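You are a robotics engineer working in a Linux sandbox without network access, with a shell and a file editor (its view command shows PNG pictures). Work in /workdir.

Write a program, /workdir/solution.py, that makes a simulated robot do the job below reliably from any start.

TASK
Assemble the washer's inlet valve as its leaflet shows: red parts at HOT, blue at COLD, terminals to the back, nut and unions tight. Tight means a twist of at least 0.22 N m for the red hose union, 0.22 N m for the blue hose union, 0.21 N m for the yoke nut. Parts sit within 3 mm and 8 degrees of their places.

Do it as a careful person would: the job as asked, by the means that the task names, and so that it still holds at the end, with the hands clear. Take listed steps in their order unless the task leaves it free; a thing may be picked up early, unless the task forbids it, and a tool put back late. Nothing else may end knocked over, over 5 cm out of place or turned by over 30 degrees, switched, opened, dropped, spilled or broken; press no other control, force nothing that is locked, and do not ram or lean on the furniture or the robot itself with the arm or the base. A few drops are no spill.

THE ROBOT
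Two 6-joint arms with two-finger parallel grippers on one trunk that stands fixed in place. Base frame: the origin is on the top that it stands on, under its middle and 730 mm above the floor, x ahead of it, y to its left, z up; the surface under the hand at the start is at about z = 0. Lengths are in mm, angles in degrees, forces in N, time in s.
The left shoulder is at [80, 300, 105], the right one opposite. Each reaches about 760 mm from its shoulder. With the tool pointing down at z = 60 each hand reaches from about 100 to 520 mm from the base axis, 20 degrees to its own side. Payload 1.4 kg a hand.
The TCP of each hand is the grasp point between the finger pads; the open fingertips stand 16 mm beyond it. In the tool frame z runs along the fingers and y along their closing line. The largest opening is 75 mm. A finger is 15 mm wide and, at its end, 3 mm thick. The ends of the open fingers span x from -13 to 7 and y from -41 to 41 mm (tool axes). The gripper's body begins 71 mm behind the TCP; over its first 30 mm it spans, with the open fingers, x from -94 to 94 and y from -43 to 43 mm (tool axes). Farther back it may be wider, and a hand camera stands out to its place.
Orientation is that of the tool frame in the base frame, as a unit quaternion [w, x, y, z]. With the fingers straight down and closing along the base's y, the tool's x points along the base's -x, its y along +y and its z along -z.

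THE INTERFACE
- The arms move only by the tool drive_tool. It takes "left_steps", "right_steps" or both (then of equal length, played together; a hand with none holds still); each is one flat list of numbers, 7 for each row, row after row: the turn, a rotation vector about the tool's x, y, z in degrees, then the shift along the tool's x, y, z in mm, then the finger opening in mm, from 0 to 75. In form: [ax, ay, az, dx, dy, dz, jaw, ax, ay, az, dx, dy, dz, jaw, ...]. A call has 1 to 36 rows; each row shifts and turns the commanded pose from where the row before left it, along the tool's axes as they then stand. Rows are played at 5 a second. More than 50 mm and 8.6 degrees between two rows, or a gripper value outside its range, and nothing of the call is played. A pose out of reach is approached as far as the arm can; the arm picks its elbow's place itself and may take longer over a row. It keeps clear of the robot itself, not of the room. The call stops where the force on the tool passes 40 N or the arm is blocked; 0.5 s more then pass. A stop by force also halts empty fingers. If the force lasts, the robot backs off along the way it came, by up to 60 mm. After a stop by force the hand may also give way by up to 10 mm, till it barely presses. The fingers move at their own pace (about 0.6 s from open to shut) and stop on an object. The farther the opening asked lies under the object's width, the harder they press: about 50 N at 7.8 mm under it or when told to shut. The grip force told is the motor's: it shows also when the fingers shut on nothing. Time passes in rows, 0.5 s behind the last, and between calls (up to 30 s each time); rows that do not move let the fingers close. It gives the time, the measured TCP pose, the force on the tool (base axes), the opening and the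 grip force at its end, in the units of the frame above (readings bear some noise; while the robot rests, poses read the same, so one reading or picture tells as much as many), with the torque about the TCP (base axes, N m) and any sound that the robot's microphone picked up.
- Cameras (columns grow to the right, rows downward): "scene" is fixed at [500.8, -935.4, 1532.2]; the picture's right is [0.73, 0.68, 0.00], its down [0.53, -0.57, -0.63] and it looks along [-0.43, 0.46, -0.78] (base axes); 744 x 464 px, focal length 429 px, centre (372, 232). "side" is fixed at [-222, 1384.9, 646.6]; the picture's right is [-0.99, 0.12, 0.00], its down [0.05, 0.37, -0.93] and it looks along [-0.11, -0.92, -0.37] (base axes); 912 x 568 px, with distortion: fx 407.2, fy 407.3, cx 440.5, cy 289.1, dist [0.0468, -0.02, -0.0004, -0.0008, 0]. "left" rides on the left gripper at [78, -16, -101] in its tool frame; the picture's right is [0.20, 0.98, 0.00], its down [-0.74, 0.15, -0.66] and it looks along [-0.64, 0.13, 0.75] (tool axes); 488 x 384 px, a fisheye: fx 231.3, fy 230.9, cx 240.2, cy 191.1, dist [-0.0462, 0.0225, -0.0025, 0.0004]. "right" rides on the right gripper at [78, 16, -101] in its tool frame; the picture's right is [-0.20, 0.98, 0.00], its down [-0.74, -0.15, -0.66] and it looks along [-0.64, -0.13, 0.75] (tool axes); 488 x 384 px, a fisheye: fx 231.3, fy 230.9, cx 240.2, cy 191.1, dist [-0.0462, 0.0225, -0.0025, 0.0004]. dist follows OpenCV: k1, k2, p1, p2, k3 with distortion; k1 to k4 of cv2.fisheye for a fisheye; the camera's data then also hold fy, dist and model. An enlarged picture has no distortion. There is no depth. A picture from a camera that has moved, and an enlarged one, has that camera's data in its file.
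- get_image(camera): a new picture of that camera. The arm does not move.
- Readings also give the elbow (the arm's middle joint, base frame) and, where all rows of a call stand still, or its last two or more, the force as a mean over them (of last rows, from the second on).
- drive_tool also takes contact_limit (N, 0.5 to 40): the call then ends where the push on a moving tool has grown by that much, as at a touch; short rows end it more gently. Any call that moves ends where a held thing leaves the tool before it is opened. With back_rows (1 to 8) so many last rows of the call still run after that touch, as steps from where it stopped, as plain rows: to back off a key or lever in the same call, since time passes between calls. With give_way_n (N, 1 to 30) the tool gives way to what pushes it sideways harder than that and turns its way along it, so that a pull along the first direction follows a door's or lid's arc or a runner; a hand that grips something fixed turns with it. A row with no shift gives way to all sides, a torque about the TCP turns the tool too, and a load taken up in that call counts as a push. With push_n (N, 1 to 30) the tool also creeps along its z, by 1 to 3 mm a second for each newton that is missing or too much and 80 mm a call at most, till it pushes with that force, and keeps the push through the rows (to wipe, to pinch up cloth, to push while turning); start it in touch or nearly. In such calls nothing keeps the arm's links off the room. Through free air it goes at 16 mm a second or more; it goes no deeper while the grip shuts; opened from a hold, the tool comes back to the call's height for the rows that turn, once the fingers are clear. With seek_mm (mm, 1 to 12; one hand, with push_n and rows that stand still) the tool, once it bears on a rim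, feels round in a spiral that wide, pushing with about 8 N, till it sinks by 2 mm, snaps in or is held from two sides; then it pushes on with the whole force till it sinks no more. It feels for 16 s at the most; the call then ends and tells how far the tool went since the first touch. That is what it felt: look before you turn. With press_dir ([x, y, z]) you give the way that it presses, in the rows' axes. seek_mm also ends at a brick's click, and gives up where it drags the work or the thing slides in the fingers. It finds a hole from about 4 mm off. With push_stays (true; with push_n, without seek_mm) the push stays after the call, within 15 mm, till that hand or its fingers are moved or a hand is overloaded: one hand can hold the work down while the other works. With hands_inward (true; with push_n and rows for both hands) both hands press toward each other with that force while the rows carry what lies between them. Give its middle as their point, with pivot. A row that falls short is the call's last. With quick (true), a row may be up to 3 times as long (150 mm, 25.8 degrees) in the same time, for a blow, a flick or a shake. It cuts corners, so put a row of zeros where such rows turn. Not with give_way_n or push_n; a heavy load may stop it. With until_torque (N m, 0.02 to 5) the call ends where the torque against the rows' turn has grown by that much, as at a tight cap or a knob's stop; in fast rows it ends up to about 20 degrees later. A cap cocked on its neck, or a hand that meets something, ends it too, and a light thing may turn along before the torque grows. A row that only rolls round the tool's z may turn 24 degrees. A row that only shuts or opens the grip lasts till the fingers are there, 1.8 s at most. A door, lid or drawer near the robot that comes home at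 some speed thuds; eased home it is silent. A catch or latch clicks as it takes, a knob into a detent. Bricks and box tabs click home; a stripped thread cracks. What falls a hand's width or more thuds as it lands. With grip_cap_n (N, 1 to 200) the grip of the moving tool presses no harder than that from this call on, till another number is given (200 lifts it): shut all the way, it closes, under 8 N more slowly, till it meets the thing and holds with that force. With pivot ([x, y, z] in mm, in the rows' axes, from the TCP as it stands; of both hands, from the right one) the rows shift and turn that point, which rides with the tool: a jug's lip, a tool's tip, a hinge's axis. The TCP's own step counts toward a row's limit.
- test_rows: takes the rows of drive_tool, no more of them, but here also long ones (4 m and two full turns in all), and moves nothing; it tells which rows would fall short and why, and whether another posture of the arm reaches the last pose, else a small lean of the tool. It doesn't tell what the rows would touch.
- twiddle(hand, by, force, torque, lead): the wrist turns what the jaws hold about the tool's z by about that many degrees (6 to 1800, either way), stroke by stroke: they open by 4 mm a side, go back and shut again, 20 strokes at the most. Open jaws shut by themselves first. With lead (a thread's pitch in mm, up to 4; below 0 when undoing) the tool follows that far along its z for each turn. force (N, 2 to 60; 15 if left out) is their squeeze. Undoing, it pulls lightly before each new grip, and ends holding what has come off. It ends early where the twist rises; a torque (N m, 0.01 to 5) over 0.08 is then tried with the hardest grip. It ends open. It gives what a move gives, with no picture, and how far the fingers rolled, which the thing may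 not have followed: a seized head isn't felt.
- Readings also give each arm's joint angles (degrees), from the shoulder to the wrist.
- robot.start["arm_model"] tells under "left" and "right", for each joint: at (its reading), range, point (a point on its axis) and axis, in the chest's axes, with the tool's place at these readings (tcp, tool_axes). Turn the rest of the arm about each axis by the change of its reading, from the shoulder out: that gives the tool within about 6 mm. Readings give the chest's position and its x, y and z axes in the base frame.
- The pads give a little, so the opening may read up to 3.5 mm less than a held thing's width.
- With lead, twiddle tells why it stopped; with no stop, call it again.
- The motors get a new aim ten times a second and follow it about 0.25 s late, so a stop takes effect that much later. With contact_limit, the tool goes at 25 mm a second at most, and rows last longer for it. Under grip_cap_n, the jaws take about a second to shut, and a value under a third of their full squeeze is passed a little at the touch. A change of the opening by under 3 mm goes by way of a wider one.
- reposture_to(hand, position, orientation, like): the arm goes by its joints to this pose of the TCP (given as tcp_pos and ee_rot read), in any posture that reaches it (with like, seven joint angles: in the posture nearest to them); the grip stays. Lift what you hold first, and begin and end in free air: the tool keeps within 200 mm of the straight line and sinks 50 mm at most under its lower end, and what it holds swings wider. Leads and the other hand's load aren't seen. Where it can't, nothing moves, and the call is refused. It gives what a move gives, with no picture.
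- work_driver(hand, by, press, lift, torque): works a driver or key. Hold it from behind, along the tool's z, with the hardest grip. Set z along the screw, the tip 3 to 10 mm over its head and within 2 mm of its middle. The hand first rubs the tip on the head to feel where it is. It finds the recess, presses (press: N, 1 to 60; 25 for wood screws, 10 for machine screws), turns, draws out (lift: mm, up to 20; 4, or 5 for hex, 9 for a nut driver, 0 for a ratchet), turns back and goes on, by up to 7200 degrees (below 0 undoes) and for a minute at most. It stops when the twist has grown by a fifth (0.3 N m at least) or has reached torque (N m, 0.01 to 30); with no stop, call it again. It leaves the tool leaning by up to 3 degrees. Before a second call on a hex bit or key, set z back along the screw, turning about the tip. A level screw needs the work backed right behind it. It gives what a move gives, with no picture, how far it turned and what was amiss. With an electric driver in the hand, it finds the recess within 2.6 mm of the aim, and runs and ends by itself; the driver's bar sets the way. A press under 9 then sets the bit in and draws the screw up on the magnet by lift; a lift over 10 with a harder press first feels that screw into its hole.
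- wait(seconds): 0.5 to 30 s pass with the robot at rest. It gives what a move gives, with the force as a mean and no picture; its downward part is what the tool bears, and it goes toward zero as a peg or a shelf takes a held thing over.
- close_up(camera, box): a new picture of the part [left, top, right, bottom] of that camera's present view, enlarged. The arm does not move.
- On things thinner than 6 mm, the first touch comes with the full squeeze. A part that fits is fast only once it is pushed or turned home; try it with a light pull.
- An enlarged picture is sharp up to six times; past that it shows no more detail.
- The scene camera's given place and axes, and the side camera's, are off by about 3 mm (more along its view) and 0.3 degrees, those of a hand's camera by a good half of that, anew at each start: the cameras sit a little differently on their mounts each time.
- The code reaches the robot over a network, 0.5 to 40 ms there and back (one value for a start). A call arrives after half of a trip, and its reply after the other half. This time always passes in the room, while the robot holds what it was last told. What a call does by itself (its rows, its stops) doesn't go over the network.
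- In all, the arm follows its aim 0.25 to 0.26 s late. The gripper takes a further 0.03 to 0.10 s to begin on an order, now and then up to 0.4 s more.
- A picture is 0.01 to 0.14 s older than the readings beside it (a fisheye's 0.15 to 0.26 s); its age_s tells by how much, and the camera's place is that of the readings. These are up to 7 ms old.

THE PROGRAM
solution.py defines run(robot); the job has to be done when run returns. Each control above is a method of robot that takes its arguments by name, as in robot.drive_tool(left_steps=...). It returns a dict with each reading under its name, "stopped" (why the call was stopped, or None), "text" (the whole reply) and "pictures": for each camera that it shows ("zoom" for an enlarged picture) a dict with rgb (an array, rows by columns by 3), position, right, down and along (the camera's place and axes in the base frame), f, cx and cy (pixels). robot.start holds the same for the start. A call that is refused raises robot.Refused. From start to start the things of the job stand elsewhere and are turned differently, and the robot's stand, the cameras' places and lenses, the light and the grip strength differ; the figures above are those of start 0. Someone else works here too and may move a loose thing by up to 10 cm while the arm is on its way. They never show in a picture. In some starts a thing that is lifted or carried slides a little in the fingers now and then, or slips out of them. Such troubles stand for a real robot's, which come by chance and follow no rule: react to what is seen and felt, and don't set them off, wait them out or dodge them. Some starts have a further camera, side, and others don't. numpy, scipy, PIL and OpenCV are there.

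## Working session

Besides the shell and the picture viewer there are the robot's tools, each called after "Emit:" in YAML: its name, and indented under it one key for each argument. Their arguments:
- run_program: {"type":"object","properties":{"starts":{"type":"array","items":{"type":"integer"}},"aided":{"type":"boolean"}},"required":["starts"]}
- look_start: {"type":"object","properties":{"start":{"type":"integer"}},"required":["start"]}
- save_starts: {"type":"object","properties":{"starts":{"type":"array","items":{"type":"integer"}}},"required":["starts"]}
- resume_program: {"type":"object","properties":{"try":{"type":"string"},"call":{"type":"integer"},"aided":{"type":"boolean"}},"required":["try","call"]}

Start 0 reads:
t: 0.0
left_tcp_pos: [397.9, 297.0, 132.2]
left_ee_rot: [0.0, -0.002, 1.0, -0.003]
left_contact_force: [0.6, 1.6, -0.3]
left_ft_torque: [-0.01, 0.01, 0.0]
left_gripper_width: 74.9
left_finger_force: 0.0
left_joint angles: [0.3, 24.9, 0.0, 72.5, 82.6, 89.7, 0.5]
left_elbow: [190.8, 299.0, 343.9]
right_tcp_pos: [398.7, -297.5, 131.0]
right_ee_rot: [0.002, 0.003, 1.0, 0.002]
right_contact_force: [-1.1, 0.7, -0.2]
right_ft_torque: [-0.03, 0.02, 0.01]
right_gripper_width: 74.9
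right_finger_force: 0.0
right_joint angles: [0.2, 24.9, 0.0, 72.7, 82.2, 89.7, 0.5]
right_elbow: [191.0, -300.1, 345.1]
chest position: [-0.1, -0.2, 105.0]
chest axes: [[1.0, 0.0, 0.0], [0.0, 1.0, 0.0], [0.0, 0.0, 1.0]]
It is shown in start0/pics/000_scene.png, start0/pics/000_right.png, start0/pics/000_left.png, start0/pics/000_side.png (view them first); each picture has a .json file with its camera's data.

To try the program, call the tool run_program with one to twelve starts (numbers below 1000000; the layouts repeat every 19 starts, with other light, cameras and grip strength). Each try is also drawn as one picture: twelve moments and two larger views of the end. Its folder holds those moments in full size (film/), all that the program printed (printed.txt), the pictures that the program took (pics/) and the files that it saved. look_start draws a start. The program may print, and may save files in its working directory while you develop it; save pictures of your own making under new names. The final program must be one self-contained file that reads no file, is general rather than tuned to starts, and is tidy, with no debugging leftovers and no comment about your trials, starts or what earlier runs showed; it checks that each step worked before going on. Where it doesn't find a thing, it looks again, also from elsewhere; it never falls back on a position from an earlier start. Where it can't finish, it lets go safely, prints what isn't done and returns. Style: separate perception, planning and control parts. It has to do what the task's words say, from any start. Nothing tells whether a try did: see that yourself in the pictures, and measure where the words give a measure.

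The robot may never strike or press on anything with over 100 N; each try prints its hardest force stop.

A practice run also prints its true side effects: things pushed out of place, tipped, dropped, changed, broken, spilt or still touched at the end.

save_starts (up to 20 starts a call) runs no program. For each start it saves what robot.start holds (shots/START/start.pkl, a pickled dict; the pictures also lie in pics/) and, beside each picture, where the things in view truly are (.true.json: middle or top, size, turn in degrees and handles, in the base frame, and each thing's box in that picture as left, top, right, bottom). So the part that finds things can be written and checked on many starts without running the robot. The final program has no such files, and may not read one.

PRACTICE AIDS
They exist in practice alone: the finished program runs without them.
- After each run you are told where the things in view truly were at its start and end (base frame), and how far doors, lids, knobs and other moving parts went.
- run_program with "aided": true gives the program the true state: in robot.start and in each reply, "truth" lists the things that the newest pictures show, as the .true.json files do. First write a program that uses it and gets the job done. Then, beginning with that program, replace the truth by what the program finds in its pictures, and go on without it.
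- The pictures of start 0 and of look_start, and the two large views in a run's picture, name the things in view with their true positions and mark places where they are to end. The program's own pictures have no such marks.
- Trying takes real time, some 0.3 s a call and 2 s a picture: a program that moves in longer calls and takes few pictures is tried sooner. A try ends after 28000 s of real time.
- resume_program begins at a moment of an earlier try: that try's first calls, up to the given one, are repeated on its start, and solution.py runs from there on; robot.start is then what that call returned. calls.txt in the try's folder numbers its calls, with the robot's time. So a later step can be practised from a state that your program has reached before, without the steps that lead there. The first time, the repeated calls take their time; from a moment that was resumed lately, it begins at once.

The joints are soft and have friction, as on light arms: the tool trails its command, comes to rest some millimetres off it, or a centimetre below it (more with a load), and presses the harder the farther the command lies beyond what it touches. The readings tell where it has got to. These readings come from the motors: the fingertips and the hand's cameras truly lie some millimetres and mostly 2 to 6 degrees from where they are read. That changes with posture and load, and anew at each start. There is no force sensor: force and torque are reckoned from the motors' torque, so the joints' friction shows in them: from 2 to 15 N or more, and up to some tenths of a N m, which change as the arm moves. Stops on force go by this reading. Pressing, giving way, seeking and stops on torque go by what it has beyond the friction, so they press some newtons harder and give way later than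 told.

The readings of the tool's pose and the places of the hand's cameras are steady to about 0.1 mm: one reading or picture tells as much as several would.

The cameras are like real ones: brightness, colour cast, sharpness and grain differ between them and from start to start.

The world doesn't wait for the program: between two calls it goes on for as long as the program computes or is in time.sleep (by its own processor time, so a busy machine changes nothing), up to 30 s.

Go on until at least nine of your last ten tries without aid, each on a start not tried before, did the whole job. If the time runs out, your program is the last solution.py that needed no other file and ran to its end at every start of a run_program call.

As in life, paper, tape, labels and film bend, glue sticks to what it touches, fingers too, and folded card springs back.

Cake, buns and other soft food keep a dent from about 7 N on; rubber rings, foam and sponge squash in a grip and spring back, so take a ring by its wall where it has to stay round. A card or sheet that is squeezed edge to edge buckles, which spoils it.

```bash
cd /workdir; ls -laR . | head -60; for f in start0/pics/*.json; do echo $f; cat $f; echo; done; nproc; free -g; python3 -c "import cv2, scipy, numpy; print(cv2.__version__, scipy.__version__, numpy.__version__)"
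```

```text
.:
total 16
drwxr-xr-x  4 agent agent 4096 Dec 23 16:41 .
drwxr-xr-x 22 root  root  4096 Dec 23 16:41 ..
drwxr-xr-x  2 agent agent 4096 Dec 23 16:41 pics
drwxr-xr-x  3 agent agent 4096 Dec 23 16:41 start0

./pics:
total 8
drwxr-xr-x 2 agent agent 4096 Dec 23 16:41 .
drwxr-xr-x 4 agent agent 4096 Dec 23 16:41 ..

./start0:
total 12
drwxr-xr-x 3 agent agent 4096 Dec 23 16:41 .
drwxr-xr-x 4 agent agent 4096 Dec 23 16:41 ..
drwxr-xr-x 2 agent agent 4096 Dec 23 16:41 pics

./start0/pics:
total 1904
drwxr-xr-x 2 agent agent   4096 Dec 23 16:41 .
drwxr-xr-x 3 agent agent   4096 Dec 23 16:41 ..
-rw-r--r-- 1 agent agent    272 Jan  1  1970 000_left.json
-rw-r--r-- 1 agent agent 293303 Jan  1  1970 000_left.png
-rw-r--r-- 1 agent agent    274 Jan  1  1970 000_right.json
-rw-r--r-- 1 agent agent 277458 Jan  1  1970 000_right.png
-rw-r--r-- 1 agent agent    195 Jan  1  1970 000_scene.json
-rw-r--r-- 1 agent agent 609339 Jan  1  1970 000_scene.png
-rw-r--r-- 1 agent agent    273 Jan  1  1970 000_side.json
-rw-r--r-- 1 agent agent 740538 Jan  1  1970 000_side.png
start0/pics/000_left.json
{"position": [319.6, 280.9, 233.7], "right": [-0.2055, 0.9786, -0.0057], "down": [0.7379, 0.1587, 0.656], "along": [0.6429, 0.1306, -0.7548], "f": 231.3, "cx": 240.2, "cy": 191.1, "fy": 230.9, "dist": [-0.0462, 0.0225, -0.0025, 0.0004], "model": "fisheye", "age_s": 0.177}
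start0/pics/000_right.json
{"position": [320.9, -282.0, 231.8], "right": [0.2081, 0.9781, 0.0049], "down": [0.7359, -0.1599, 0.6579], "along": [0.6443, -0.1333, -0.7531], "f": 231.3, "cx": 240.2, "cy": 191.1, "fy": 230.9, "dist": [-0.0462, 0.0225, -0.0025, 0.0004], "model": "fisheye", "age_s": 0.188}
start0/pics/000_scene.json
{"position": [500.8, -935.4, 1532.2], "right": [0.7309, 0.6825, 0.0], "down": [0.5303, -0.5679, -0.6295], "along": [-0.4296, 0.4601, -0.777], "f": 428.7, "cx": 372.0, "cy": 232.0, "age_s": 0.078}
start0/pics/000_side.json
{"position": [-222.0, 1384.9, 646.6], "right": [-0.9925, 0.1222, 0.0], "down": [0.0455, 0.3699, -0.928], "along": [-0.1134, -0.921, -0.3727], "f": 407.2, "cx": 440.5, "cy": 289.1, "fy": 407.3, "dist": [0.0468, -0.02, -0.0004, -0.0008, 0], "model": "radial", "age_s": 0.101}
2
               total        used        free      shared  buff/cache   available
Mem:               3           0           3           0           0           3
Swap:              0           0           0
4.12.0 1.16.1 2.3.5
```

View /workdir/start0/pics/000_scene.png

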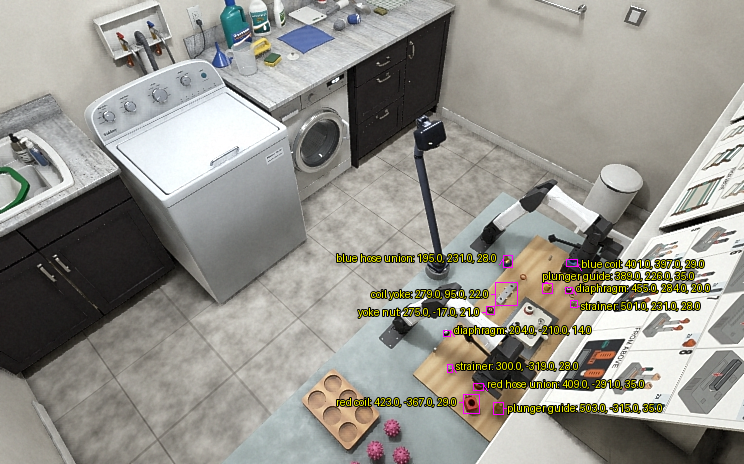

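View /workdir/start0/pics/000_right.png

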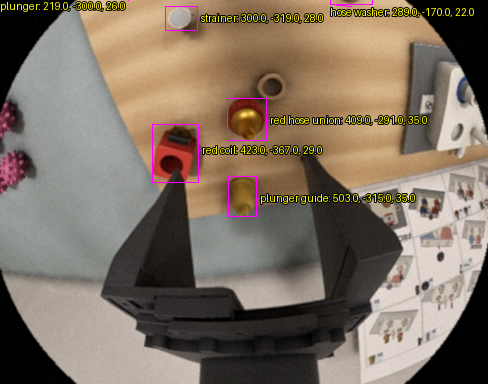

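View /workdir/start0/pics/000_left.png

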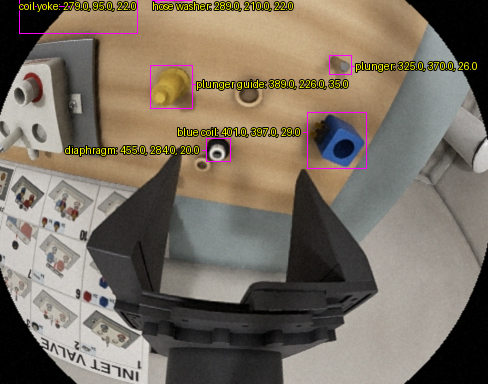

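View /workdir/start0/pics/000_side.png

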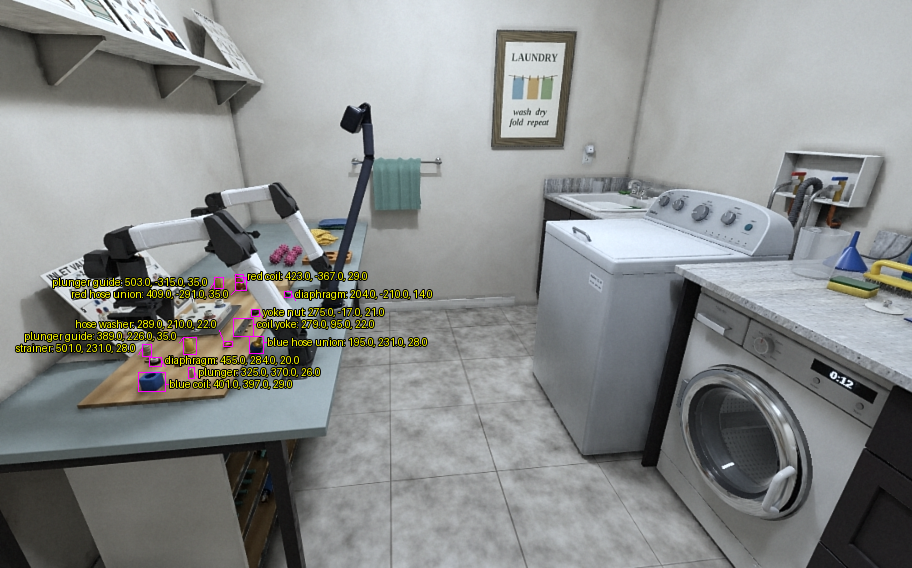

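Emit:
save_starts:
  starts: [0,1,2,3,4,5,6,7,8,9,10,11,12,13,14,15,16,17,18]

```text
shots/0: start.pkl, pics/000_scene.true.json, pics/000_right.true.json, pics/000_left.true.json, pics/000_side.true.json
shots/1: start.pkl, pics/000_scene.true.json, pics/000_right.true.json, pics/000_left.true.json, pics/000_side.true.json
shots/2: start.pkl, pics/000_scene.true.json, pics/000_right.true.json, pics/000_left.true.json, pics/000_side.true.json
shots/3: start.pkl, pics/000_scene.true.json, pics/000_right.true.json, pics/000_left.true.json, pics/000_side.true.json
shots/4: start.pkl, pics/000_scene.true.json, pics/000_right.true.json, pics/000_left.true.json, pics/000_side.true.json
shots/5: start.pkl, pics/000_scene.true.json, pics/000_right.true.json, pics/000_left.true.json, pics/000_side.true.json
shots/6: start.pkl, pics/000_scene.true.json, pics/000_right.true.json, pics/000_left.true.json, pics/000_side.true.json
shots/7: start.pkl, pics/000_scene.true.json, pics/000_right.true.json, pics/000_left.true.json, pics/000_side.true.json
shots/8: start.pkl, pics/000_scene.true.json, pics/000_right.true.json, pics/000_left.true.json, pics/000_side.true.json
shots/9: start.pkl, pics/000_scene.true.json, pics/000_right.true.json, pics/000_left.true.json, pics/000_side.true.json
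shots/10: start.pkl, pics/000_scene.true.json, pics/000_right.true.json, pics/000_left.true.json, pics/000_side.true.json
shots/11: start.pkl, pics/000_scene.true.json, pics/000_right.true.json, pics/000_left.true.json, pics/000_side.true.json
shots/12: start.pkl, pics/000_scene.true.json, pics/000_right.true.json, pics/000_left.true.json, pics/000_side.true.json
shots/13: start.pkl, pics/000_scene.true.json, pics/000_right.true.json, pics/000_left.true.json, pics/000_side.true.json
shots/14: start.pkl, pics/000_scene.true.json, pics/000_right.true.json, pics/000_left.true.json, pics/000_side.true.json
shots/15: start.pkl, pics/000_scene.true.json, pics/000_right.true.json, pics/000_left.true.json, pics/000_side.true.json
shots/16: start.pkl, pics/000_scene.true.json, pics/000_right.true.json, pics/000_left.true.json, pics/000_side.true.json
shots/17: start.pkl, pics/000_scene.true.json, pics/000_right.true.json, pics/000_left.true.json, pics/000_side.true.json
shots/18: start.pkl, pics/000_scene.true.json, pics/000_right.true.json, pics/000_left.true.json, pics/000_side.true.json
```

```bash
cd /workdir; ls shots/0 shots/0/pics; cat shots/0/pics/000_scene.true.json; echo; cat shots/0/pics/000_left.true.json; python3 -c "
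import pickle
s=pickle.load(open('shots/0/start.pkl','rb'))
for k,v in s.items():
    if k=='pictures':
        for c,p in v.items(): print(c,{a:(b if a!='rgb' else b.shape) for a,b in p.items()})
    else: print(k,v)
"
```

```text
shots/0:
pics
start.pkl

shots/0/pics:
000_left.json
000_left.png
000_left.true.json
000_right.json
000_right.png
000_right.true.json
000_scene.json
000_scene.png
000_scene.true.json
000_side.json
000_side.png
000_side.true.json
{"time_s": 0.0, "things": [{"name": "diaphragm", "centre": [455.0, 284.0, 20.0], "size": [26.0, 26.0, 16.0], "yaw": -36.0, "tilt": 0, "foot_top_z": [12.0, 28.0], "box": [565, 287, 572, 293]}, {"name": "plunger", "centre": [325.0, 370.0, 26.0], "size": [10.0, 10.0, 28.0], "yaw": 4.0, "tilt": 0, "foot_top_z": [12.0, 40.0]}, {"name": "plunger guide", "centre": [389.0, 226.0, 35.0], "size": [33.0, 31.0, 46.0], "yaw": 58.0, "tilt": 0, "foot_top_z": [12.0, 58.0], "box": [542, 283, 552, 293]}, {"name": "red coil", "centre": [423.0, -367.0, 29.0], "size": [38.0, 53.0, 34.0], "yaw": 56.0, "tilt": 0, "foot_top_z": [12.0, 47.0], "box": [463, 394, 479, 413]}, {"name": "strainer", "centre": [501.0, 231.0, 28.0], "size": [17.0, 17.0, 31.0], "yaw": -145.0, "tilt": 0, "foot_top_z": [12.0, 43.0], "box": [570, 300, 577, 307]}, {"name": "hose washer", "centre": [289.0, 210.0, 22.0], "size": [26.0, 24.0, 4.0], "yaw": -90.0, "tilt": 0, "foot_top_z": [20.0, 24.0]}, {"name": "diaphragm", "centre": [204.0, -210.0, 14.0], "size": [26.0, 26.0, 16.0], "yaw": 95.0, "tilt": 44, "foot_top_z": [-2.0, 30.0], "box": [443, 330, 450, 336]}, {"name": "plunger", "centre": [219.0, -300.0, 26.0], "size": [10.0, 10.0, 28.0], "yaw": -147.0, "tilt": 0, "foot_top_z": [12.0, 40.0]}, {"name": "plunger guide", "centre": [503.0, -315.0, 35.0], "size": [33.0, 31.0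, 46.0], "yaw": -152.0, "tilt": 0, "foot_top_z": [12.0, 58.0], "box": [493, 402, 503, 414]}, {"name": "blue coil", "centre": [401.0, 397.0, 29.0], "size": [38.0, 53.0, 34.0], "yaw": 174.0, "tilt": 0, "foot_top_z": [12.0, 47.0], "box": [566, 259, 577, 266]}, {"name": "strainer", "centre": [300.0, -319.0, 28.0], "size": [17.0, 17.0, 31.0], "yaw": -165.0, "tilt": 0, "foot_top_z": [12.0, 43.0], "box": [447, 364, 452, 372]}, {"name": "hose washer", "centre": [289.0, -170.0, 22.0], "size": [26.0, 24.0, 4.0], "yaw": -90.0, "tilt": 0, "foot_top_z": [20.0, 24.0]}, {"name": "coil yoke", "centre": [279.0, 95.0, 22.0], "size": [124.0, 26.0, 4.0], "yaw": -90.0, "tilt": 0, "foot_top_z": [20.0, 24.0], "box": [495, 282, 517, 305]}, {"name": "red hose union", "centre": [409.0, -291.0, 35.0], "size": [36.0, 36.0, 45.0], "yaw": -130.0, "tilt": 0, "foot_top_z": [12.0, 57.0], "box": [473, 383, 483, 390]}, {"name": "blue hose union", "centre": [195.0, 231.0, 28.0], "size": [36.0, 36.0, 45.0], "yaw": 125.0, "tilt": 26, "foot_top_z": [-3.0, 59.0], "box": [503, 255, 512, 267]}, {"name": "yoke nut", "centre": [275.0, -17.0, 21.0], "size": [28.0, 28.0, 17.0], "yaw": -105.0, "tilt": 0, "foot_top_z": [12.0, 29.0], "box": [486, 306, 494, 314]}]}
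{"time_s": 0.0, "things": [{"name": "diaphragm", "centre": [455.0, 284.0, 20.0], "size": [26.0, 26.0, 16.0], "yaw": -36.0, "tilt": 0, "foot_top_z": [12.0, 28.0], "box": [206, 138, 230, 161]}, {"name": "plunger", "centre": [325.0, 370.0, 26.0], "size": [10.0, 10.0, 28.0], "yaw": 4.0, "tilt": 0, "foot_top_z": [12.0, 40.0], "box": [329, 55, 351, 74]}, {"name": "plunger guide", "centre": [389.0, 226.0, 35.0], "size": [33.0, 31.0, 46.0], "yaw": 58.0, "tilt": 0, "foot_top_z": [12.0, 58.0], "box": [150, 65, 192, 108]}, {"name": "red coil", "centre": [423.0, -367.0, 29.0], "size": [38.0, 53.0, 34.0], "yaw": 56.0, "tilt": 0, "foot_top_z": [12.0, 47.0]}, {"name": "strainer", "centre": [501.0, 231.0, 28.0], "size": [17.0, 17.0, 31.0], "yaw": -145.0, "tilt": 0, "foot_top_z": [12.0, 43.0]}, {"name": "hose washer", "centre": [289.0, 210.0, 22.0], "size": [26.0, 24.0, 4.0], "yaw": -90.0, "tilt": 0, "foot_top_z": [20.0, 24.0], "box": [152, -33, 191, 0]}, {"name": "diaphragm", "centre": [204.0, -210.0, 14.0], "size": [26.0, 26.0, 16.0], "yaw": 95.0, "tilt": 44, "foot_top_z": [-2.0, 30.0]}, {"name": "plunger", "centre": [219.0, -300.0, 26.0], "size": [10.0, 10.0, 28.0], "yaw": -147.0, "tilt": 0, "foot_top_z": [12.0, 40.0]}, {"name": "plunger guide", "centre": [503.0, -315.0, 35.0], "size": [33.0, 31.0, 46.0], "yaw": -152.0, "tilt": 0, "foot_top_z": [12.0, 58.0]}, {"name": "blue coil", "centre": [401.0, 397.0, 29.0], "size": [38.0, 53.0, 34.0], "yaw": 174.0, "tilt": 0, "foot_top_z": [12.0, 47.0], "box": [307, 112, 366, 168]}, {"name": "strainer", "centre": [300.0, -319.0, 28.0], "size": [17.0, 17.0, 31.0], "yaw": -165.0, "tilt": 0, "foot_top_z": [12.0, 43.0]}, {"name": "hose washer", "centre": [289.0, -170.0, 22.0], "size": [26.0, 24.0, 4.0], "yaw": -90.0, "tilt": 0, "foot_top_z": [20.0, 24.0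]}, {"name": "coil yoke", "centre": [279.0, 95.0, 22.0], "size": [124.0, 26.0, 4.0], "yaw": -90.0, "tilt": 0, "foot_top_z": [20.0, 24.0], "box": [19, -50, 137, 33]}, {"name": "red hose union", "centre": [409.0, -291.0, 35.0], "size": [36.0, 36.0, 45.0], "yaw": -130.0, "tilt": 0, "foot_top_z": [12.0, 57.0]}, {"name": "blue hose union", "centre": [195.0, 231.0, 28.0], "size": [36.0, 36.0, 45.0], "yaw": 125.0, "tilt": 26, "foot_top_z": [-3.0, 59.0]}, {"name": "yoke nut", "centre": [275.0, -17.0, 21.0], "size": [28.0, 28.0, 17.0], "yaw": -105.0, "tilt": 0, "foot_top_z": [12.0, 29.0]}]}stopped None
text t: 0.0
left_tcp_pos: [397.9, 297.0, 132.2]
left_ee_rot: [0.0, -0.002, 1.0, -0.003]
left_contact_force: [0.6, 1.6, -0.3]
left_ft_torque: [-0.01, 0.01, 0.0]
left_gripper_width: 74.9
left_finger_force: 0.0
left_joint angles: [0.3, 24.9, 0.0, 72.5, 82.6, 89.7, 0.5]
left_elbow: [190.8, 299.0, 343.9]
right_tcp_pos: [398.7, -297.5, 131.0]
right_ee_rot: [0.002, 0.003, 1.0, 0.002]
right_contact_force: [-1.1, 0.7, -0.2]
right_ft_torque: [-0.03, 0.02, 0.01]
right_gripper_width: 74.9
right_finger_force: 0.0
right_joint angles: [0.2, 24.9, 0.0, 72.7, 82.2, 89.7, 0.5]
right_elbow: [191.0, -300.1, 345.1]
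chest position: [-0.1, -0.2, 105.0]
chest axes: [[1.0, 0.0, 0.0], [0.0, 1.0, 0.0], [0.0, 0.0, 1.0]]
t 0.0
left_tcp_pos [397.9, 297.0, 132.2]
left_ee_rot [0.0, -0.002, 1.0, -0.003]
left_contact_force [0.6, 1.6, -0.3]
left_ft_torque [-0.01, 0.01, 0.0]
left_gripper_width 74.9
left_finger_force 0.0
left_joint angles [0.3, 24.9, 0.0, 72.5, 82.6, 89.7, 0.5]
left_elbow [190.8, 299.0, 343.9]
right_tcp_pos [398.7, -297.5, 131.0]
right_ee_rot [0.002, 0.003, 1.0, 0.002]
right_contact_force [-1.1, 0.7, -0.2]
right_ft_torque [-0.03, 0.02, 0.01]
right_gripper_width 74.9
right_finger_force 0.0
right_joint angles [0.2, 24.9, 0.0, 72.7, 82.2, 89.7, 0.5]
right_elbow [191.0, -300.1, 345.1]
chest position [-0.1, -0.2, 105.0]
chest axes [[1.0, 0.0, 0.0], [0.0, 1.0, 0.0], [0.0, 0.0, 1.0]]
scene {'position': array([ 500.8, -935.4, 1532.2]), 'right': array([0.7309, 0.6825, 0.    ]), 'down': array([ 0.5303, -0.5679, -0.6295]), 'along': array([-0.4296,  0.4601, -0.777 ]), 'f': 428.7, 'cx': 372.0, 'cy': 232.0, 'age_s': 0.078, 'rgb': (464, 744, 3)}
right {'position': array([ 320.9, -282. ,  231.8]), 'right': array([0.2081, 0.9781, 0.0049]), 'down': array([ 0.7359, -0.1599,  0.6579]), 'along': array([ 0.6443, -0.1333, -0.7531]), 'f': 231.3, 'cx': 240.2, 'cy': 191.1, 'fy': 230.9, 'dist': array([-0.0462,  0.0225, -0.0025,  0.0004]), 'model': 'fisheye', 'age_s': 0.188, 'rgb': (384, 488, 3)}
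left {'position': array([319.6, 280.9, 233.7]), 'right': array([-0.2055,  0.9786, -0.0057]), 'down': array([0.7379, 0.1587, 0.656 ]), 'along': array([ 0.6429,  0.1306, -0.7548]), 'f': 231.3, 'cx': 240.2, 'cy': 191.1, 'fy': 230.9, 'dist': array([-0.0462,  0.0225, -0.0025,  0.0004]), 'model': 'fisheye', 'age_s': 0.177, 'rgb': (384, 488, 3)}
side {'position': array([-222. , 1384.9,  646.6]), 'right': array([-0.9925,  0.1222,  0.    ]), 'down': array([ 0.0455,  0.3699, -0.928 ]), 'along': array([-0.1134, -0.921 , -0.3727]), 'f': 407.2, 'cx': 440.5, 'cy': 289.1, 'fy': 407.3, 'dist': array([ 0.0468, -0.02  , -0.0004, -0.0008,  0.    ]), 'model': 'radial', 'age_s': 0.101, 'rgb': (568, 912, 3)}
arm_model {'left': {'at': [0.29, 24.91, 0.0, 72.5, 82.58, 89.69, 0.47], 'range': [[-148.0, 173.0], [-88.0, 118.0], [0.0, 0.0], [2.0, 175.0], [-88.0, 88.0], [2.0, 178.0], [-118.0, 118.0]], 'point': [[60.0, 300.0, -40.9], [80.0, 299.9, 0.0], [80.0, 299.9, 0.0], [191.2, 299.3, 239.5], [441.9, 298.0, 267.4], [481.4, 297.9, 193.4], [441.9, 297.9, 158.1]], 'axis': [[0.0, 0.0, -1.0], [0.0051, 1.0, 0.0], [0.0, 0.0, 0.0], [0.0051, 1.0, 0.0], [0.0051, 1.0, 0.0], [1.0, -0.0051, 0.0003], [-0.0003, 0.0055, 1.0]], 'slides': [False, False, False, False, False, False, False], 'tcp': [397.9, 297.0, 27.1], 'tool_axes': [[-1.0, -0.0032, -0.0003], [-0.0032, 1.0, -0.0055], [0.0003, -0.0055, -1.0]]}, 'right': {'at': [0.2, 24.87, 0.0, 72.75, 82.23, 89.74, 0.47], 'range': [[-148.0, 173.0], [-88.0, 118.0], [0.0, 0.0], [2.0, 175.0], [-88.0, 88.0], [2.0, 178.0], [-118.0, 118.0]], 'point': [[60.0, -300.0, -40.9], [80.0, -299.9, 0.0], [80.0, -299.9, 0.0], [191.0, -299.5, 239.6], [441.8, -298.6, 266.5], [481.5, -298.5, 192.7], [442.1, -298.5, 157.2]], 'axis': [[0.0, 0.0, 1.0], [-0.0035, 1.0, 0.0], [0.0, 0.0, 0.0], [-0.0035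, 1.0, 0.0], [-0.0035, 1.0, 0.0], [-1.0, -0.0035, -0.0027], [0.0027, 0.0046, -1.0]], 'slides': [False, False, False, False, False, False, False], 'tcp': [398.5, -297.7, 26.1], 'tool_axes': [[-1.0, 0.0046, -0.0027], [0.0046, 1.0, 0.0046], [0.0027, 0.0046, -1.0]]}}
```

```bash
cd /workdir; python3 -c "
import json,pickle
for s in range(19):
    d={}
    t=json.load(open(f'shots/{s}/pics/000_scene.true.json'))
    st=pickle.load(open(f'shots/{s}/start.pkl','rb'))
    print('START',s, st['left_tcp_pos'], st['right_tcp_pos'], [k for k in st if k in ('side','scene')], st['scene']['position'], st['scene']['rgb'].shape, st['scene']['f'])
    for th in t['things']:
        print('   %-16s %s yaw %5d tilt %3d'%(th['name'],th['centre'],th['yaw'],th['tilt']), th['foot_top_z'])
" | head -340
```

```text
Traceback (most recent call last):
  File "<string>", line 7, in <module>
    print('START',s, st['left_tcp_pos'], st['right_tcp_pos'], [k for k in st if k in ('side','scene')], st['scene']['position'], st['scene']['rgb'].shape, st['scene']['f'])
                                                                                                        ~~^^^^^^^^^
KeyError: 'scene'
```

```bash
cd /workdir; python3 -c "
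import pickle
s=pickle.load(open('shots/0/start.pkl','rb'))
print(list(s.keys()))
"
python3 -c "
import json,pickle
for s in range(19):
    d={}
    t=json.load(open(f'shots/{s}/pics/000_scene.true.json'))
    st=pickle.load(open(f'shots/{s}/start.pkl','rb'))
    P=st['pictures']
    print('START',s, st['left_tcp_pos'], st['right_tcp_pos'], list(P), P['scene']['position'], P['scene']['rgb'].shape, P['scene']['f'])
    print('   '+'; '.join('%s %d,%d,%d y%d t%d'%(th['name'],*th['centre'],th['yaw'],th['tilt']) for th in t['things']))
" 
```

```text
['stopped', 'text', 't', 'left_tcp_pos', 'left_ee_rot', 'left_contact_force', 'left_ft_torque', 'left_gripper_width', 'left_finger_force', 'left_joint angles', 'left_elbow', 'right_tcp_pos', 'right_ee_rot', 'right_contact_force', 'right_ft_torque', 'right_gripper_width', 'right_finger_force', 'right_joint angles', 'right_elbow', 'chest position', 'chest axes', 'pictures', 'arm_model']
START 0 [397.9, 297.0, 132.2] [398.7, -297.5, 131.0] ['scene', 'right', 'left', 'side'] [ 500.8 -935.4 1532.2] (464, 744, 3) 428.7
   diaphragm 455,284,20 y-36 t0; plunger 325,370,26 y4 t0; plunger guide 389,226,35 y58 t0; red coil 423,-367,29 y56 t0; strainer 501,231,28 y-145 t0; hose washer 289,210,22 y-90 t0; diaphragm 204,-210,14 y95 t44; plunger 219,-300,26 y-147 t0; plunger guide 503,-315,35 y-152 t0; blue coil 401,397,29 y174 t0; strainer 300,-319,28 y-165 t0; hose washer 289,-170,22 y-90 t0; coil yoke 279,95,22 y-90 t0; red hose union 409,-291,35 y-130 t0; blue hose union 195,231,28 y125 t26; yoke nut 275,-17,21 y-105 t0
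START 1 [398.5, 297.0, 131.8] [398.3, -297.5, 131.1] ['scene', 'right', 'left', 'side'] [  50.1 1488.   542.2] (464, 744, 3) 343.6
   diaphragm 287,49,20 y-128 t0; plunger 293,351,26 y-92 t0; plunger guide 536,514,35 y-179 t0; red coil 566,-268,23 y170 t20; strainer 450,397,28 y-19 t0; hose washer 289,310,22 y-90 t0; diaphragm 465,-274,20 y-36 t0; plunger guide 328,-236,35 y107 t0; blue coil 359,333,29 y-117 t0; strainer 204,-113,16 y-177 t0; hose washer 289,-70,22 y-90 t0; coil yoke 279,195,22 y-90 t0; red hose union 389,-214,35 y124 t0; blue hose union 312,432,35 y-26 t0; yoke nut 215,38,21 y-76 t0; valve body 422,120,60 y-90 t0
START 2 [399.1, 297.0, 126.7] [397.8, -297.7, 131.4] ['scene', 'right', 'left', 'side'] [-1229.1  1473.5  1065.2] (464, 744, 3) 433.7
   diaphragm 501,227,20 y-56 t0; plunger 441,174,26 y0 t0; plunger guide 222,223,35 y-136 t0; red coil 185,11,17 y-123 t0; strainer 250,349,28 y-170 t0; hose washer 289,210,22 y-90 t0; diaphragm 377,-372,20 y-69 t0; plunger 519,-195,26 y110 t0; plunger guide 294,-359,35 y-114 t0; blue coil 469,357,29 y-80 t0; strainer 271,-122,28 y-62 t0; hose washer 289,-170,22 y-90 t0; coil yoke 279,95,22 y-90 t0; red hose union 235,-236,35 y-109 t0; blue hose union 311,264,35 y127 t0; yoke nut 204,-130,13 y58 t54
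START 3 [398.4, 297.4, 135.8] [399.5, -297.5, 130.8] ['scene', 'right', 'left', 'side'] [-1594.  -1299.9  1425.9] (464, 744, 3) 532.0
   diaphragm 520,190,20 y-179 t0; plunger 333,254,26 y-38 t0; plunger guide 175,30,13 y-116 t98; red coil 348,-261,29 y-90 t0; strainer 497,270,28 y7 t0; hose washer 289,110,22 y-90 t0; diaphragm 479,-476,20 y-22 t0; plunger 399,-427,26 y53 t0; plunger guide 566,-380,23 y-11 t0; blue coil 188,213,22 y-157 t19; strainer 292,-390,28 y-73 t0; hose washer 289,-270,22 y-90 t0; coil yoke 279,-5,22 y-90 t0; red hose union 263,-447,35 y141 t0; blue hose union 195,126,28 y56 t26; yoke nut 239,-137,21 y177 t0
START 4 [397.4, 297.4, 122.1] [399.4, -297.9, 130.6] ['scene', 'right', 'left', 'side'] [ 549.6 1453.6  488.4] (464, 744, 3) 549.2
   diaphragm 226,158,20 y113 t0; plunger 299,161,26 y-87 t0; plunger guide 537,300,35 y-112 t0; red coil 189,-215,17 y-65 t0; strainer 201,39,16 y8 t0; hose washer 289,110,22 y-90 t0; diaphragm 535,-369,20 y-168 t0; plunger 528,-205,26 y36 t0; plunger guide 300,-416,35 y-30 t0; blue coil 439,328,29 y129 t0; strainer 217,-101,28 y-53 t0; hose washer 289,-270,22 y-90 t0; coil yoke 279,-5,22 y-90 t0; red hose union 364,-405,35 y-70 t0; blue hose union 252,229,35 y88 t0; yoke nut 313,-155,21 y-105 t0
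START 5 [398.3, 297.1, 131.7] [398.0, -297.3, 130.8] ['scene', 'right', 'left', 'side'] [ 541.8 1096.9  379.8] (464, 744, 3) 419.5
   diaphragm 172,203,20 y45 t0; plunger 312,455,26 y177 t0; plunger guide 295,287,35 y-127 t0; red coil 521,-253,17 y119 t0; strainer 481,439,28 y-52 t0; hose washer 239,260,22 y-90 t0; diaphragm 141,-66,8 y-53 t0; plunger 409,-207,26 y-38 t0; plunger guide 396,-265,35 y-112 t0; blue coil 262,408,29 y-84 t0; strainer 173,100,28 y-62 t0; coil yoke 229,145,22 y-90 t0; red hose union 192,-209,35 y-175 t0; blue hose union 341,395,35 y-61 t0; yoke nut 244,30,21 y-151 t0; valve body 372,70,60 y-90 t0
START 6 [397.3, 297.2, 132.0] [398.9, -298.0, 130.8] ['scene', 'right', 'left', 'side'] [ 454.2 1076.8  503.4] (464, 744, 3) 401.7
   diaphragm 205,246,14 y64 t46; plunger 441,331,26 y127 t0; plunger guide 451,261,35 y-179 t0; red coil 247,-336,29 y169 t0; strainer 350,174,28 y21 t0; hose washer 289,110,22 y-90 t0; diaphragm 377,-310,20 y-88 t0; plunger 236,-214,26 y-145 t0; plunger guide 577,-337,23 y26 t0; blue coil 559,250,26 y63 t16; strainer 218,-143,28 y98 t0; hose washer 289,-270,22 y-90 t0; coil yoke 279,-5,22 y-90 t0; red hose union 351,-399,35 y172 t0; blue hose union 192,128,23 y-130 t0; yoke nut 277,-185,21 y91 t0
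START 7 [400.1, 297.4, 117.3] [399.1, -298.1, 131.0] ['scene', 'right', 'left', 'side'] [ 230.2 1286.6  438.8] (464, 744, 3) 362.0
   diaphragm 492,388,20 y32 t0; plunger 335,374,26 y54 t0; plunger guide 169,201,13 y-103 t98; red coil 511,-341,29 y-62 t0; strainer 561,256,16 y17 t0; hose washer 289,210,22 y-90 t0; diaphragm 386,-134,20 y7 t0; plunger 257,-195,26 y-179 t0; plunger guide 435,-370,35 y57 t0; blue coil 297,-62,29 y-9 t0; strainer 241,-129,28 y-145 t0; hose washer 289,-170,22 y-90 t0; coil yoke 279,95,22 y-90 t0; red hose union 339,-273,35 y-12 t0; blue hose union 134,347,15 y-48 t113; yoke nut 193,-73,9 y-111 t0
START 8 [396.8, 297.5, 131.8] [398.8, -297.7, 131.0] ['scene', 'right', 'left', 'side'] [-1478.2 -1209.4   913.3] (464, 744, 3) 410.1
   diaphragm 231,232,20 y20 t0; plunger 424,328,26 y61 t0; plunger guide 426,393,35 y-24 t0; red coil 400,-315,29 y-104 t0; strainer 234,325,28 y-31 t0; hose washer 289,210,22 y-90 t0; diaphragm 409,-128,20 y103 t0; plunger 315,-115,26 y-43 t0; plunger guide 533,-235,35 y-97 t0; blue coil 181,60,20 y126 t21; strainer 224,-280,28 y134 t0; hose washer 289,-170,22 y-90 t0; coil yoke 279,95,22 y-90 t0; red hose union 296,-333,35 y86 t0; blue hose union 390,269,35 y-15 t0; valve body 422,20,60 y-90 t0
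START 9 [397.8, 297.3, 131.3] [399.6, -297.7, 130.9] ['scene', 'right', 'left', 'side'] [ 245.4 -851.5 1401. ] (464, 744, 3) 393.4
   diaphragm 438,274,20 y12 t0; plunger 428,183,26 y-5 t0; plunger guide 595,300,13 y113 t98; red coil 191,44,23 y127 t18; strainer 400,164,28 y-169 t0; hose washer 289,210,22 y-90 t0; diaphragm 335,-205,20 y-84 t0; plunger 249,-300,26 y-118 t0; plunger guide 572,-228,23 y137 t0; blue coil 253,366,29 y-91 t0; strainer 428,-306,28 y144 t0; hose washer 289,-170,22 y-90 t0; coil yoke 279,95,22 y-90 t0; red hose union 355,-338,35 y10 t0; blue hose union 194,233,28 y-42 t23; yoke nut 198,-106,9 y121 t0
START 10 [398.2, 297.2, 132.4] [399.4, -297.3, 131.0] ['scene', 'right', 'left', 'side'] [  22.1 1399.7  338.7] (464, 744, 3) 341.8
   diaphragm 517,352,11 y-39 t121; plunger 286,262,26 y-26 t0; plunger guide 140,154,23 y-137 t0; red coil 266,-349,29 y-90 t0; strainer 236,278,28 y158 t0; diaphragm 282,-187,20 y159 t0; plunger 463,-198,26 y134 t0; plunger guide 208,-278,35 y23 t0; blue coil 406,300,29 y-63 t0; strainer 476,-164,28 y-52 t0; hose washer 239,-220,22 y-90 t0; coil yoke 229,45,22 y-90 t0; red hose union 329,-385,35 y-176 t0; blue hose union 412,198,35 y36 t0; yoke nut 209,-160,21 y106 t0; valve body 372,-30,60 y-90 t0
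START 11 [399.0, 297.1, 123.6] [398.2, -297.4, 131.0] ['scene', 'right', 'left', 'side'] [ 175.  1382.6  334.6] (464, 744, 3) 354.3
   diaphragm 566,356,11 y37 t123; plunger 239,364,26 y73 t0; plunger guide 344,293,35 y-94 t0; red coil 341,-330,29 y46 t0; strainer 506,191,28 y-23 t0; hose washer 289,210,22 y-90 t0; diaphragm 232,-331,20 y23 t0; plunger guide 528,-231,35 y144 t0; blue coil 415,197,29 y-95 t0; strainer 396,-157,28 y73 t0; hose washer 289,-170,22 y-90 t0; coil yoke 279,95,22 y-90 t0; red hose union 441,-260,35 y-111 t0; blue hose union 365,384,35 y-150 t0; yoke nut 287,-4,21 y-78 t0; valve body 422,20,60 y-90 t0
START 12 [399.2, 297.5, 122.5] [398.8, -297.5, 131.1] ['scene', 'right', 'left', 'side'] [  452.  -1220.3   659.9] (464, 744, 3) 424.0
   diaphragm 330,328,20 y116 t0; plunger 367,183,26 y169 t0; plunger guide 394,364,35 y-109 t0; red coil 468,-249,29 y-130 t0; strainer 484,332,28 y120 t0; hose washer 239,210,22 y-90 t0; diaphragm 354,-379,20 y18 t0; plunger 368,-327,26 y-175 t0; plunger guide 229,-298,35 y-14 t0; blue coil 316,404,29 y126 t0; strainer 231,-34,28 y167 t0; hose washer 239,-170,22 y-90 t0; coil yoke 229,95,22 y-90 t0; red hose union 201,-235,35 y10 t0; blue hose union 192,356,35 y28 t0; yoke nut 169,-32,21 y-35 t0
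START 13 [398.3, 297.3, 135.6] [398.0, -297.1, 131.0] ['scene', 'right', 'left', 'side'] [-294.6 1404.1  413.6] (464, 744, 3) 320.3
   diaphragm 506,321,20 y96 t0; plunger 245,-50,26 y96 t0; plunger guide 246,267,35 y-129 t0; red coil 568,-382,23 y31 t20; strainer 501,220,28 y111 t0; hose washer 289,110,22 y-90 t0; diaphragm 387,-248,20 y165 t0; plunger 356,-339,26 y-52 t0; plunger guide 300,-223,35 y175 t0; blue coil 390,299,29 y-52 t0; strainer 459,-438,28 y124 t0; hose washer 289,-270,22 y-90 t0; coil yoke 279,-5,22 y-90 t0; red hose union 363,-443,35 y-112 t0; blue hose union 220,176,35 y-18 t0; yoke nut 204,-234,13 y-91 t57
START 14 [399.0, 297.6, 125.7] [397.7, -297.7, 131.0] ['scene', 'right', 'left', 'side'] [ 390.  1578.8  751.3] (464, 744, 3) 510.5
   diaphragm 236,370,20 y-2 t0; plunger 247,284,26 y-22 t0; plunger guide 565,341,23 y-62 t0; red coil 219,11,29 y85 t0; strainer 473,268,28 y42 t0; hose washer 289,260,22 y-90 t0; diaphragm 275,-27,20 y94 t0; plunger 402,-256,26 y66 t0; plunger guide 515,-214,35 y77 t0; blue coil 365,407,29 y54 t0; strainer 498,-334,28 y171 t0; hose washer 289,-120,22 y-90 t0; coil yoke 279,145,22 y-90 t0; red hose union 298,-175,35 y39 t0; blue hose union 193,279,28 y-17 t23; yoke nut 221,-74,21 y85 t0
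START 15 [399.0, 297.1, 119.0] [398.3, -297.8, 131.0] ['scene', 'right', 'left', 'side'] [ 238.9 1357.1  380.3] (464, 744, 3) 360.4
   diaphragm 204,126,14 y-97 t42; plunger 460,434,26 y77 t0; plunger guide 591,304,13 y-81 t98; red coil 406,-179,29 y161 t0; strainer 176,324,8 y-90 t90; hose washer 289,210,22 y-90 t0; diaphragm 352,-265,20 y-79 t0; plunger 349,-162,26 y-98 t0; plunger guide 241,-110,35 y-25 t0; blue coil 480,181,29 y17 t0; strainer 306,-205,28 y101 t0; hose washer 289,-170,22 y-90 t0; coil yoke 279,95,22 y-90 t0; red hose union 225,-253,35 y45 t0; blue hose union 195,262,28 y-163 t26; yoke nut 300,-17,21 y-81 t0
START 16 [399.2, 297.7, 131.5] [398.4, -297.5, 131.1] ['scene', 'right', 'left', 'side'] [   9.6 1347.   587. ] (464, 744, 3) 354.7
   diaphragm 541,274,20 y-13 t0; plunger guide 355,234,35 y-105 t0; red coil 323,-331,29 y-102 t0; strainer 364,380,28 y-74 t0; hose washer 289,210,22 y-90 t0; diaphragm 578,-312,8 y34 t0; plunger 539,-212,26 y-101 t0; plunger guide 497,-182,35 y-92 t0; blue coil 184,152,17 y169 t0; strainer 332,-216,28 y112 t0; hose washer 289,-170,22 y-90 t0; coil yoke 279,95,22 y-90 t0; red hose union 272,-220,35 y-168 t0; blue hose union 248,364,35 y126 t0; yoke nut 307,-60,21 y-54 t0; valve body 422,20,60 y-90 t0
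START 17 [400.1, 297.3, 109.8] [398.6, -297.9, 131.1] ['scene', 'right', 'left', 'side'] [-1211.5 -1471.6   962.5] (464, 744, 3) 413.6
   diaphragm 512,168,20 y-108 t0; plunger 530,117,26 y-143 t0; plunger guide 318,216,35 y-21 t0; red coil 350,-192,29 y-119 t0; strainer 553,236,16 y-90 t0; hose washer 289,160,22 y-90 t0; diaphragm 333,-359,20 y-102 t0; plunger 528,-387,26 y-16 t0; plunger guide 227,-237,35 y59 t0; blue coil 198,-11,26 y-59 t16; strainer 429,-302,28 y38 t0; hose washer 289,-220,22 y-90 t0; coil yoke 279,45,22 y-90 t0; red hose union 363,-280,35 y-127 t0; blue hose union 231,199,35 y27 t0; valve body 422,-30,60 y-90 t0
START 18 [398.1, 297.4, 131.8] [399.8, -297.4, 131.0] ['scene', 'right', 'left', 'side'] [ 229.2 1532.5  645.1] (464, 744, 3) 497.4
   diaphragm 235,75,20 y153 t0; plunger 432,262,26 y-62 t0; plunger guide 406,326,35 y-60 t0; red coil 495,-400,29 y-72 t0; strainer 519,112,28 y-102 t0; hose washer 289,110,22 y-90 t0; diaphragm 202,-357,14 y78 t36; plunger 490,-247,26 y126 t0; plunger guide 422,-363,35 y105 t0; blue coil 327,299,29 y175 t0; strainer 312,-465,28 y-178 t0; hose washer 289,-270,22 y-90 t0; coil yoke 279,-5,22 y-90 t0; red hose union 392,-435,35 y80 t0; blue hose union 335,177,35 y59 t0; yoke nut 285,-181,21 y93 t0
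```

Emit:
look_start:
  start: 8

```text
t: 0.0
left_tcp_pos: [396.8, 297.5, 131.8]
left_ee_rot: [-0.003, -0.003, 1.0, -0.003]
left_contact_force: [-0.5, -0.4, -0.1]
left_ft_torque: [0.0, -0.02, -0.01]
left_gripper_width: 75.0
left_finger_force: 0.0
left_joint angles: [0.2, 25.0, 0.0, 72.5, 82.8, 89.6, 0.5]
left_elbow: [190.8, 299.0, 344.0]
right_tcp_pos: [398.8, -297.7, 131.0]
right_ee_rot: [0.002, 0.003, 1.0, 0.002]
right_contact_force: [-0.2, -0.5, -0.9]
right_ft_torque: [0.01, 0.01, 0.03]
right_gripper_width: 75.0
right_finger_force: 0.1
right_joint angles: [0.2, 24.9, 0.0, 72.7, 82.2, 89.8, 0.5]
right_elbow: [190.9, -300.0, 345.1]
chest position: [0.1, 0.1, 104.9]
chest axes: [[1.0, 0.0, 0.0], [0.0, 1.0, 0.0], [0.0, 0.0, 1.0]]
pictures: runs/002_start8/pics/000_scene.png, runs/002_start8/pics/000_right.png, runs/002_start8/pics/000_left.png, runs/002_start8/pics/000_side.png
```

```bash
cd /workdir; python3 -c "
import cv2,numpy as np,pickle
ims=[]
for s in range(12):
    st=pickle.load(open(f'shots/{s}/start.pkl','rb'))
    ims.append(cv2.resize(st['pictures']['scene']['rgb'],(620,387)))
M=np.vstack([np.hstack(ims[i*3:i*3+3]) for i in range(4)])
cv2.imwrite('/tmp/m.png',M[:,:,::-1])
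for s in range(19):
    st=pickle.load(open(f'shots/{s}/start.pkl','rb'))
    P=st['pictures']
    print(s,[(c,P[c]['rgb'].shape,P[c]['f'],np.round(P[c]['position'])) for c in ('side','left') if c in P], P['left'].get('model'), P['left'].get('dist'))
"
```

```text
0 [('side', (568, 912, 3), 407.2, array([-222., 1385.,  647.])), ('left', (384, 488, 3), 231.3, array([320., 281., 234.]))] fisheye [-0.0462  0.0225 -0.0025  0.0004]
1 [('side', (568, 912, 3), 431.6, array([-269., 1222., 1198.])), ('left', (384, 488, 3), 231.3, array([320., 281., 233.]))] fisheye [-0.0462  0.0225 -0.0025  0.0004]
2 [('side', (568, 912, 3), 457.9, array([ 447., 1016.,  628.])), ('left', (384, 488, 3), 231.3, array([320., 280., 228.]))] fisheye [-0.0462  0.0225 -0.0025  0.0004]
3 [('side', (568, 912, 3), 535.6, array([-600., 1270., 1426.])), ('left', (384, 488, 3), 231.3, array([320., 282., 238.]))] fisheye [-0.0462  0.0225 -0.0025  0.0004]
4 [('side', (568, 912, 3), 486.3, array([-1442.,   690.,  1245.])), ('left', (384, 488, 3), 231.3, array([319., 282., 224.]))] fisheye [-0.0462  0.0225 -0.0025  0.0004]
5 [('side', (568, 912, 3), 594.7, array([-1480.,  1067.,  1506.])), ('left', (384, 488, 3), 231.3, array([321., 282., 233.]))] fisheye [-0.0462  0.0225 -0.0025  0.0004]
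6 [('side', (568, 912, 3), 417.7, array([-928., 1122., 1069.])), ('left', (384, 488, 3), 231.3, array([319., 282., 234.]))] fisheye [-0.0462  0.0225 -0.0025  0.0004]
7 [('side', (568, 912, 3), 568.2, array([-1619.,  1296.,  1056.])), ('left', (384, 488, 3), 231.3, array([321., 282., 218.]))] fisheye [-0.0462  0.0225 -0.0025  0.0004]
8 [('side', (568, 912, 3), 488.9, array([  -64., -1076.,  1312.])), ('left', (384, 488, 3), 231.3, array([319., 281., 234.]))] fisheye [-0.0462  0.0225 -0.0025  0.0004]
9 [('side', (568, 912, 3), 550.9, array([-1269.,  1418.,  1216.])), ('left', (384, 488, 3), 231.3, array([321., 281., 233.]))] fisheye [-0.0462  0.0225 -0.0025  0.0004]
10 [('side', (568, 912, 3), 526.5, array([-480., 1229., 1604.])), ('left', (384, 488, 3), 231.3, array([321., 280., 234.]))] fisheye [-0.0462  0.0225 -0.0025  0.0004]
11 [('side', (568, 912, 3), 401.2, array([-455., 1548.,  365.])), ('left', (384, 488, 3), 231.3, array([322., 281., 225.]))] fisheye [-0.0462  0.0225 -0.0025  0.0004]
12 [('side', (568, 912, 3), 550.2, array([-1380.,  1442.,  1138.])), ('left', (384, 488, 3), 231.3, array([320., 281., 224.]))] fisheye [-0.0462  0.0225 -0.0025  0.0004]
13 [('side', (568, 912, 3), 451.8, array([ 299., 1180.,  425.])), ('left', (384, 488, 3), 231.3, array([319., 281., 236.]))] fisheye [-0.0462  0.0225 -0.0025  0.0004]
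14 [('side', (568, 912, 3), 485.5, array([ -660., -1102.,  1410.])), ('left', (384, 488, 3), 231.3, array([322., 282., 227.]))] fisheye [-0.0462  0.0225 -0.0025  0.0004]
15 [('side', (568, 912, 3), 513.5, array([-1412., -1297.,   898.])), ('left', (384, 488, 3), 231.3, array([321., 280., 220.]))] fisheye [-0.0462  0.0225 -0.0025  0.0004]
16 [('side', (568, 912, 3), 630.3, array([-1634., -1439.,  1156.])), ('left', (384, 488, 3), 231.3, array([320., 282., 233.]))] fisheye [-0.0462  0.0225 -0.0025  0.0004]
17 [('side', (568, 912, 3), 647.1, array([-1465.,   824.,  1595.])), ('left', (384, 488, 3), 231.3, array([321., 281., 211.]))] fisheye [-0.0462  0.0225 -0.0025  0.0004]
18 [('side', (568, 912, 3), 407.3, array([-253., 1020., 1143.])), ('left', (384, 488, 3), 231.3, array([321., 282., 234.]))] fisheye [-0.0462  0.0225 -0.0025  0.0004]
```

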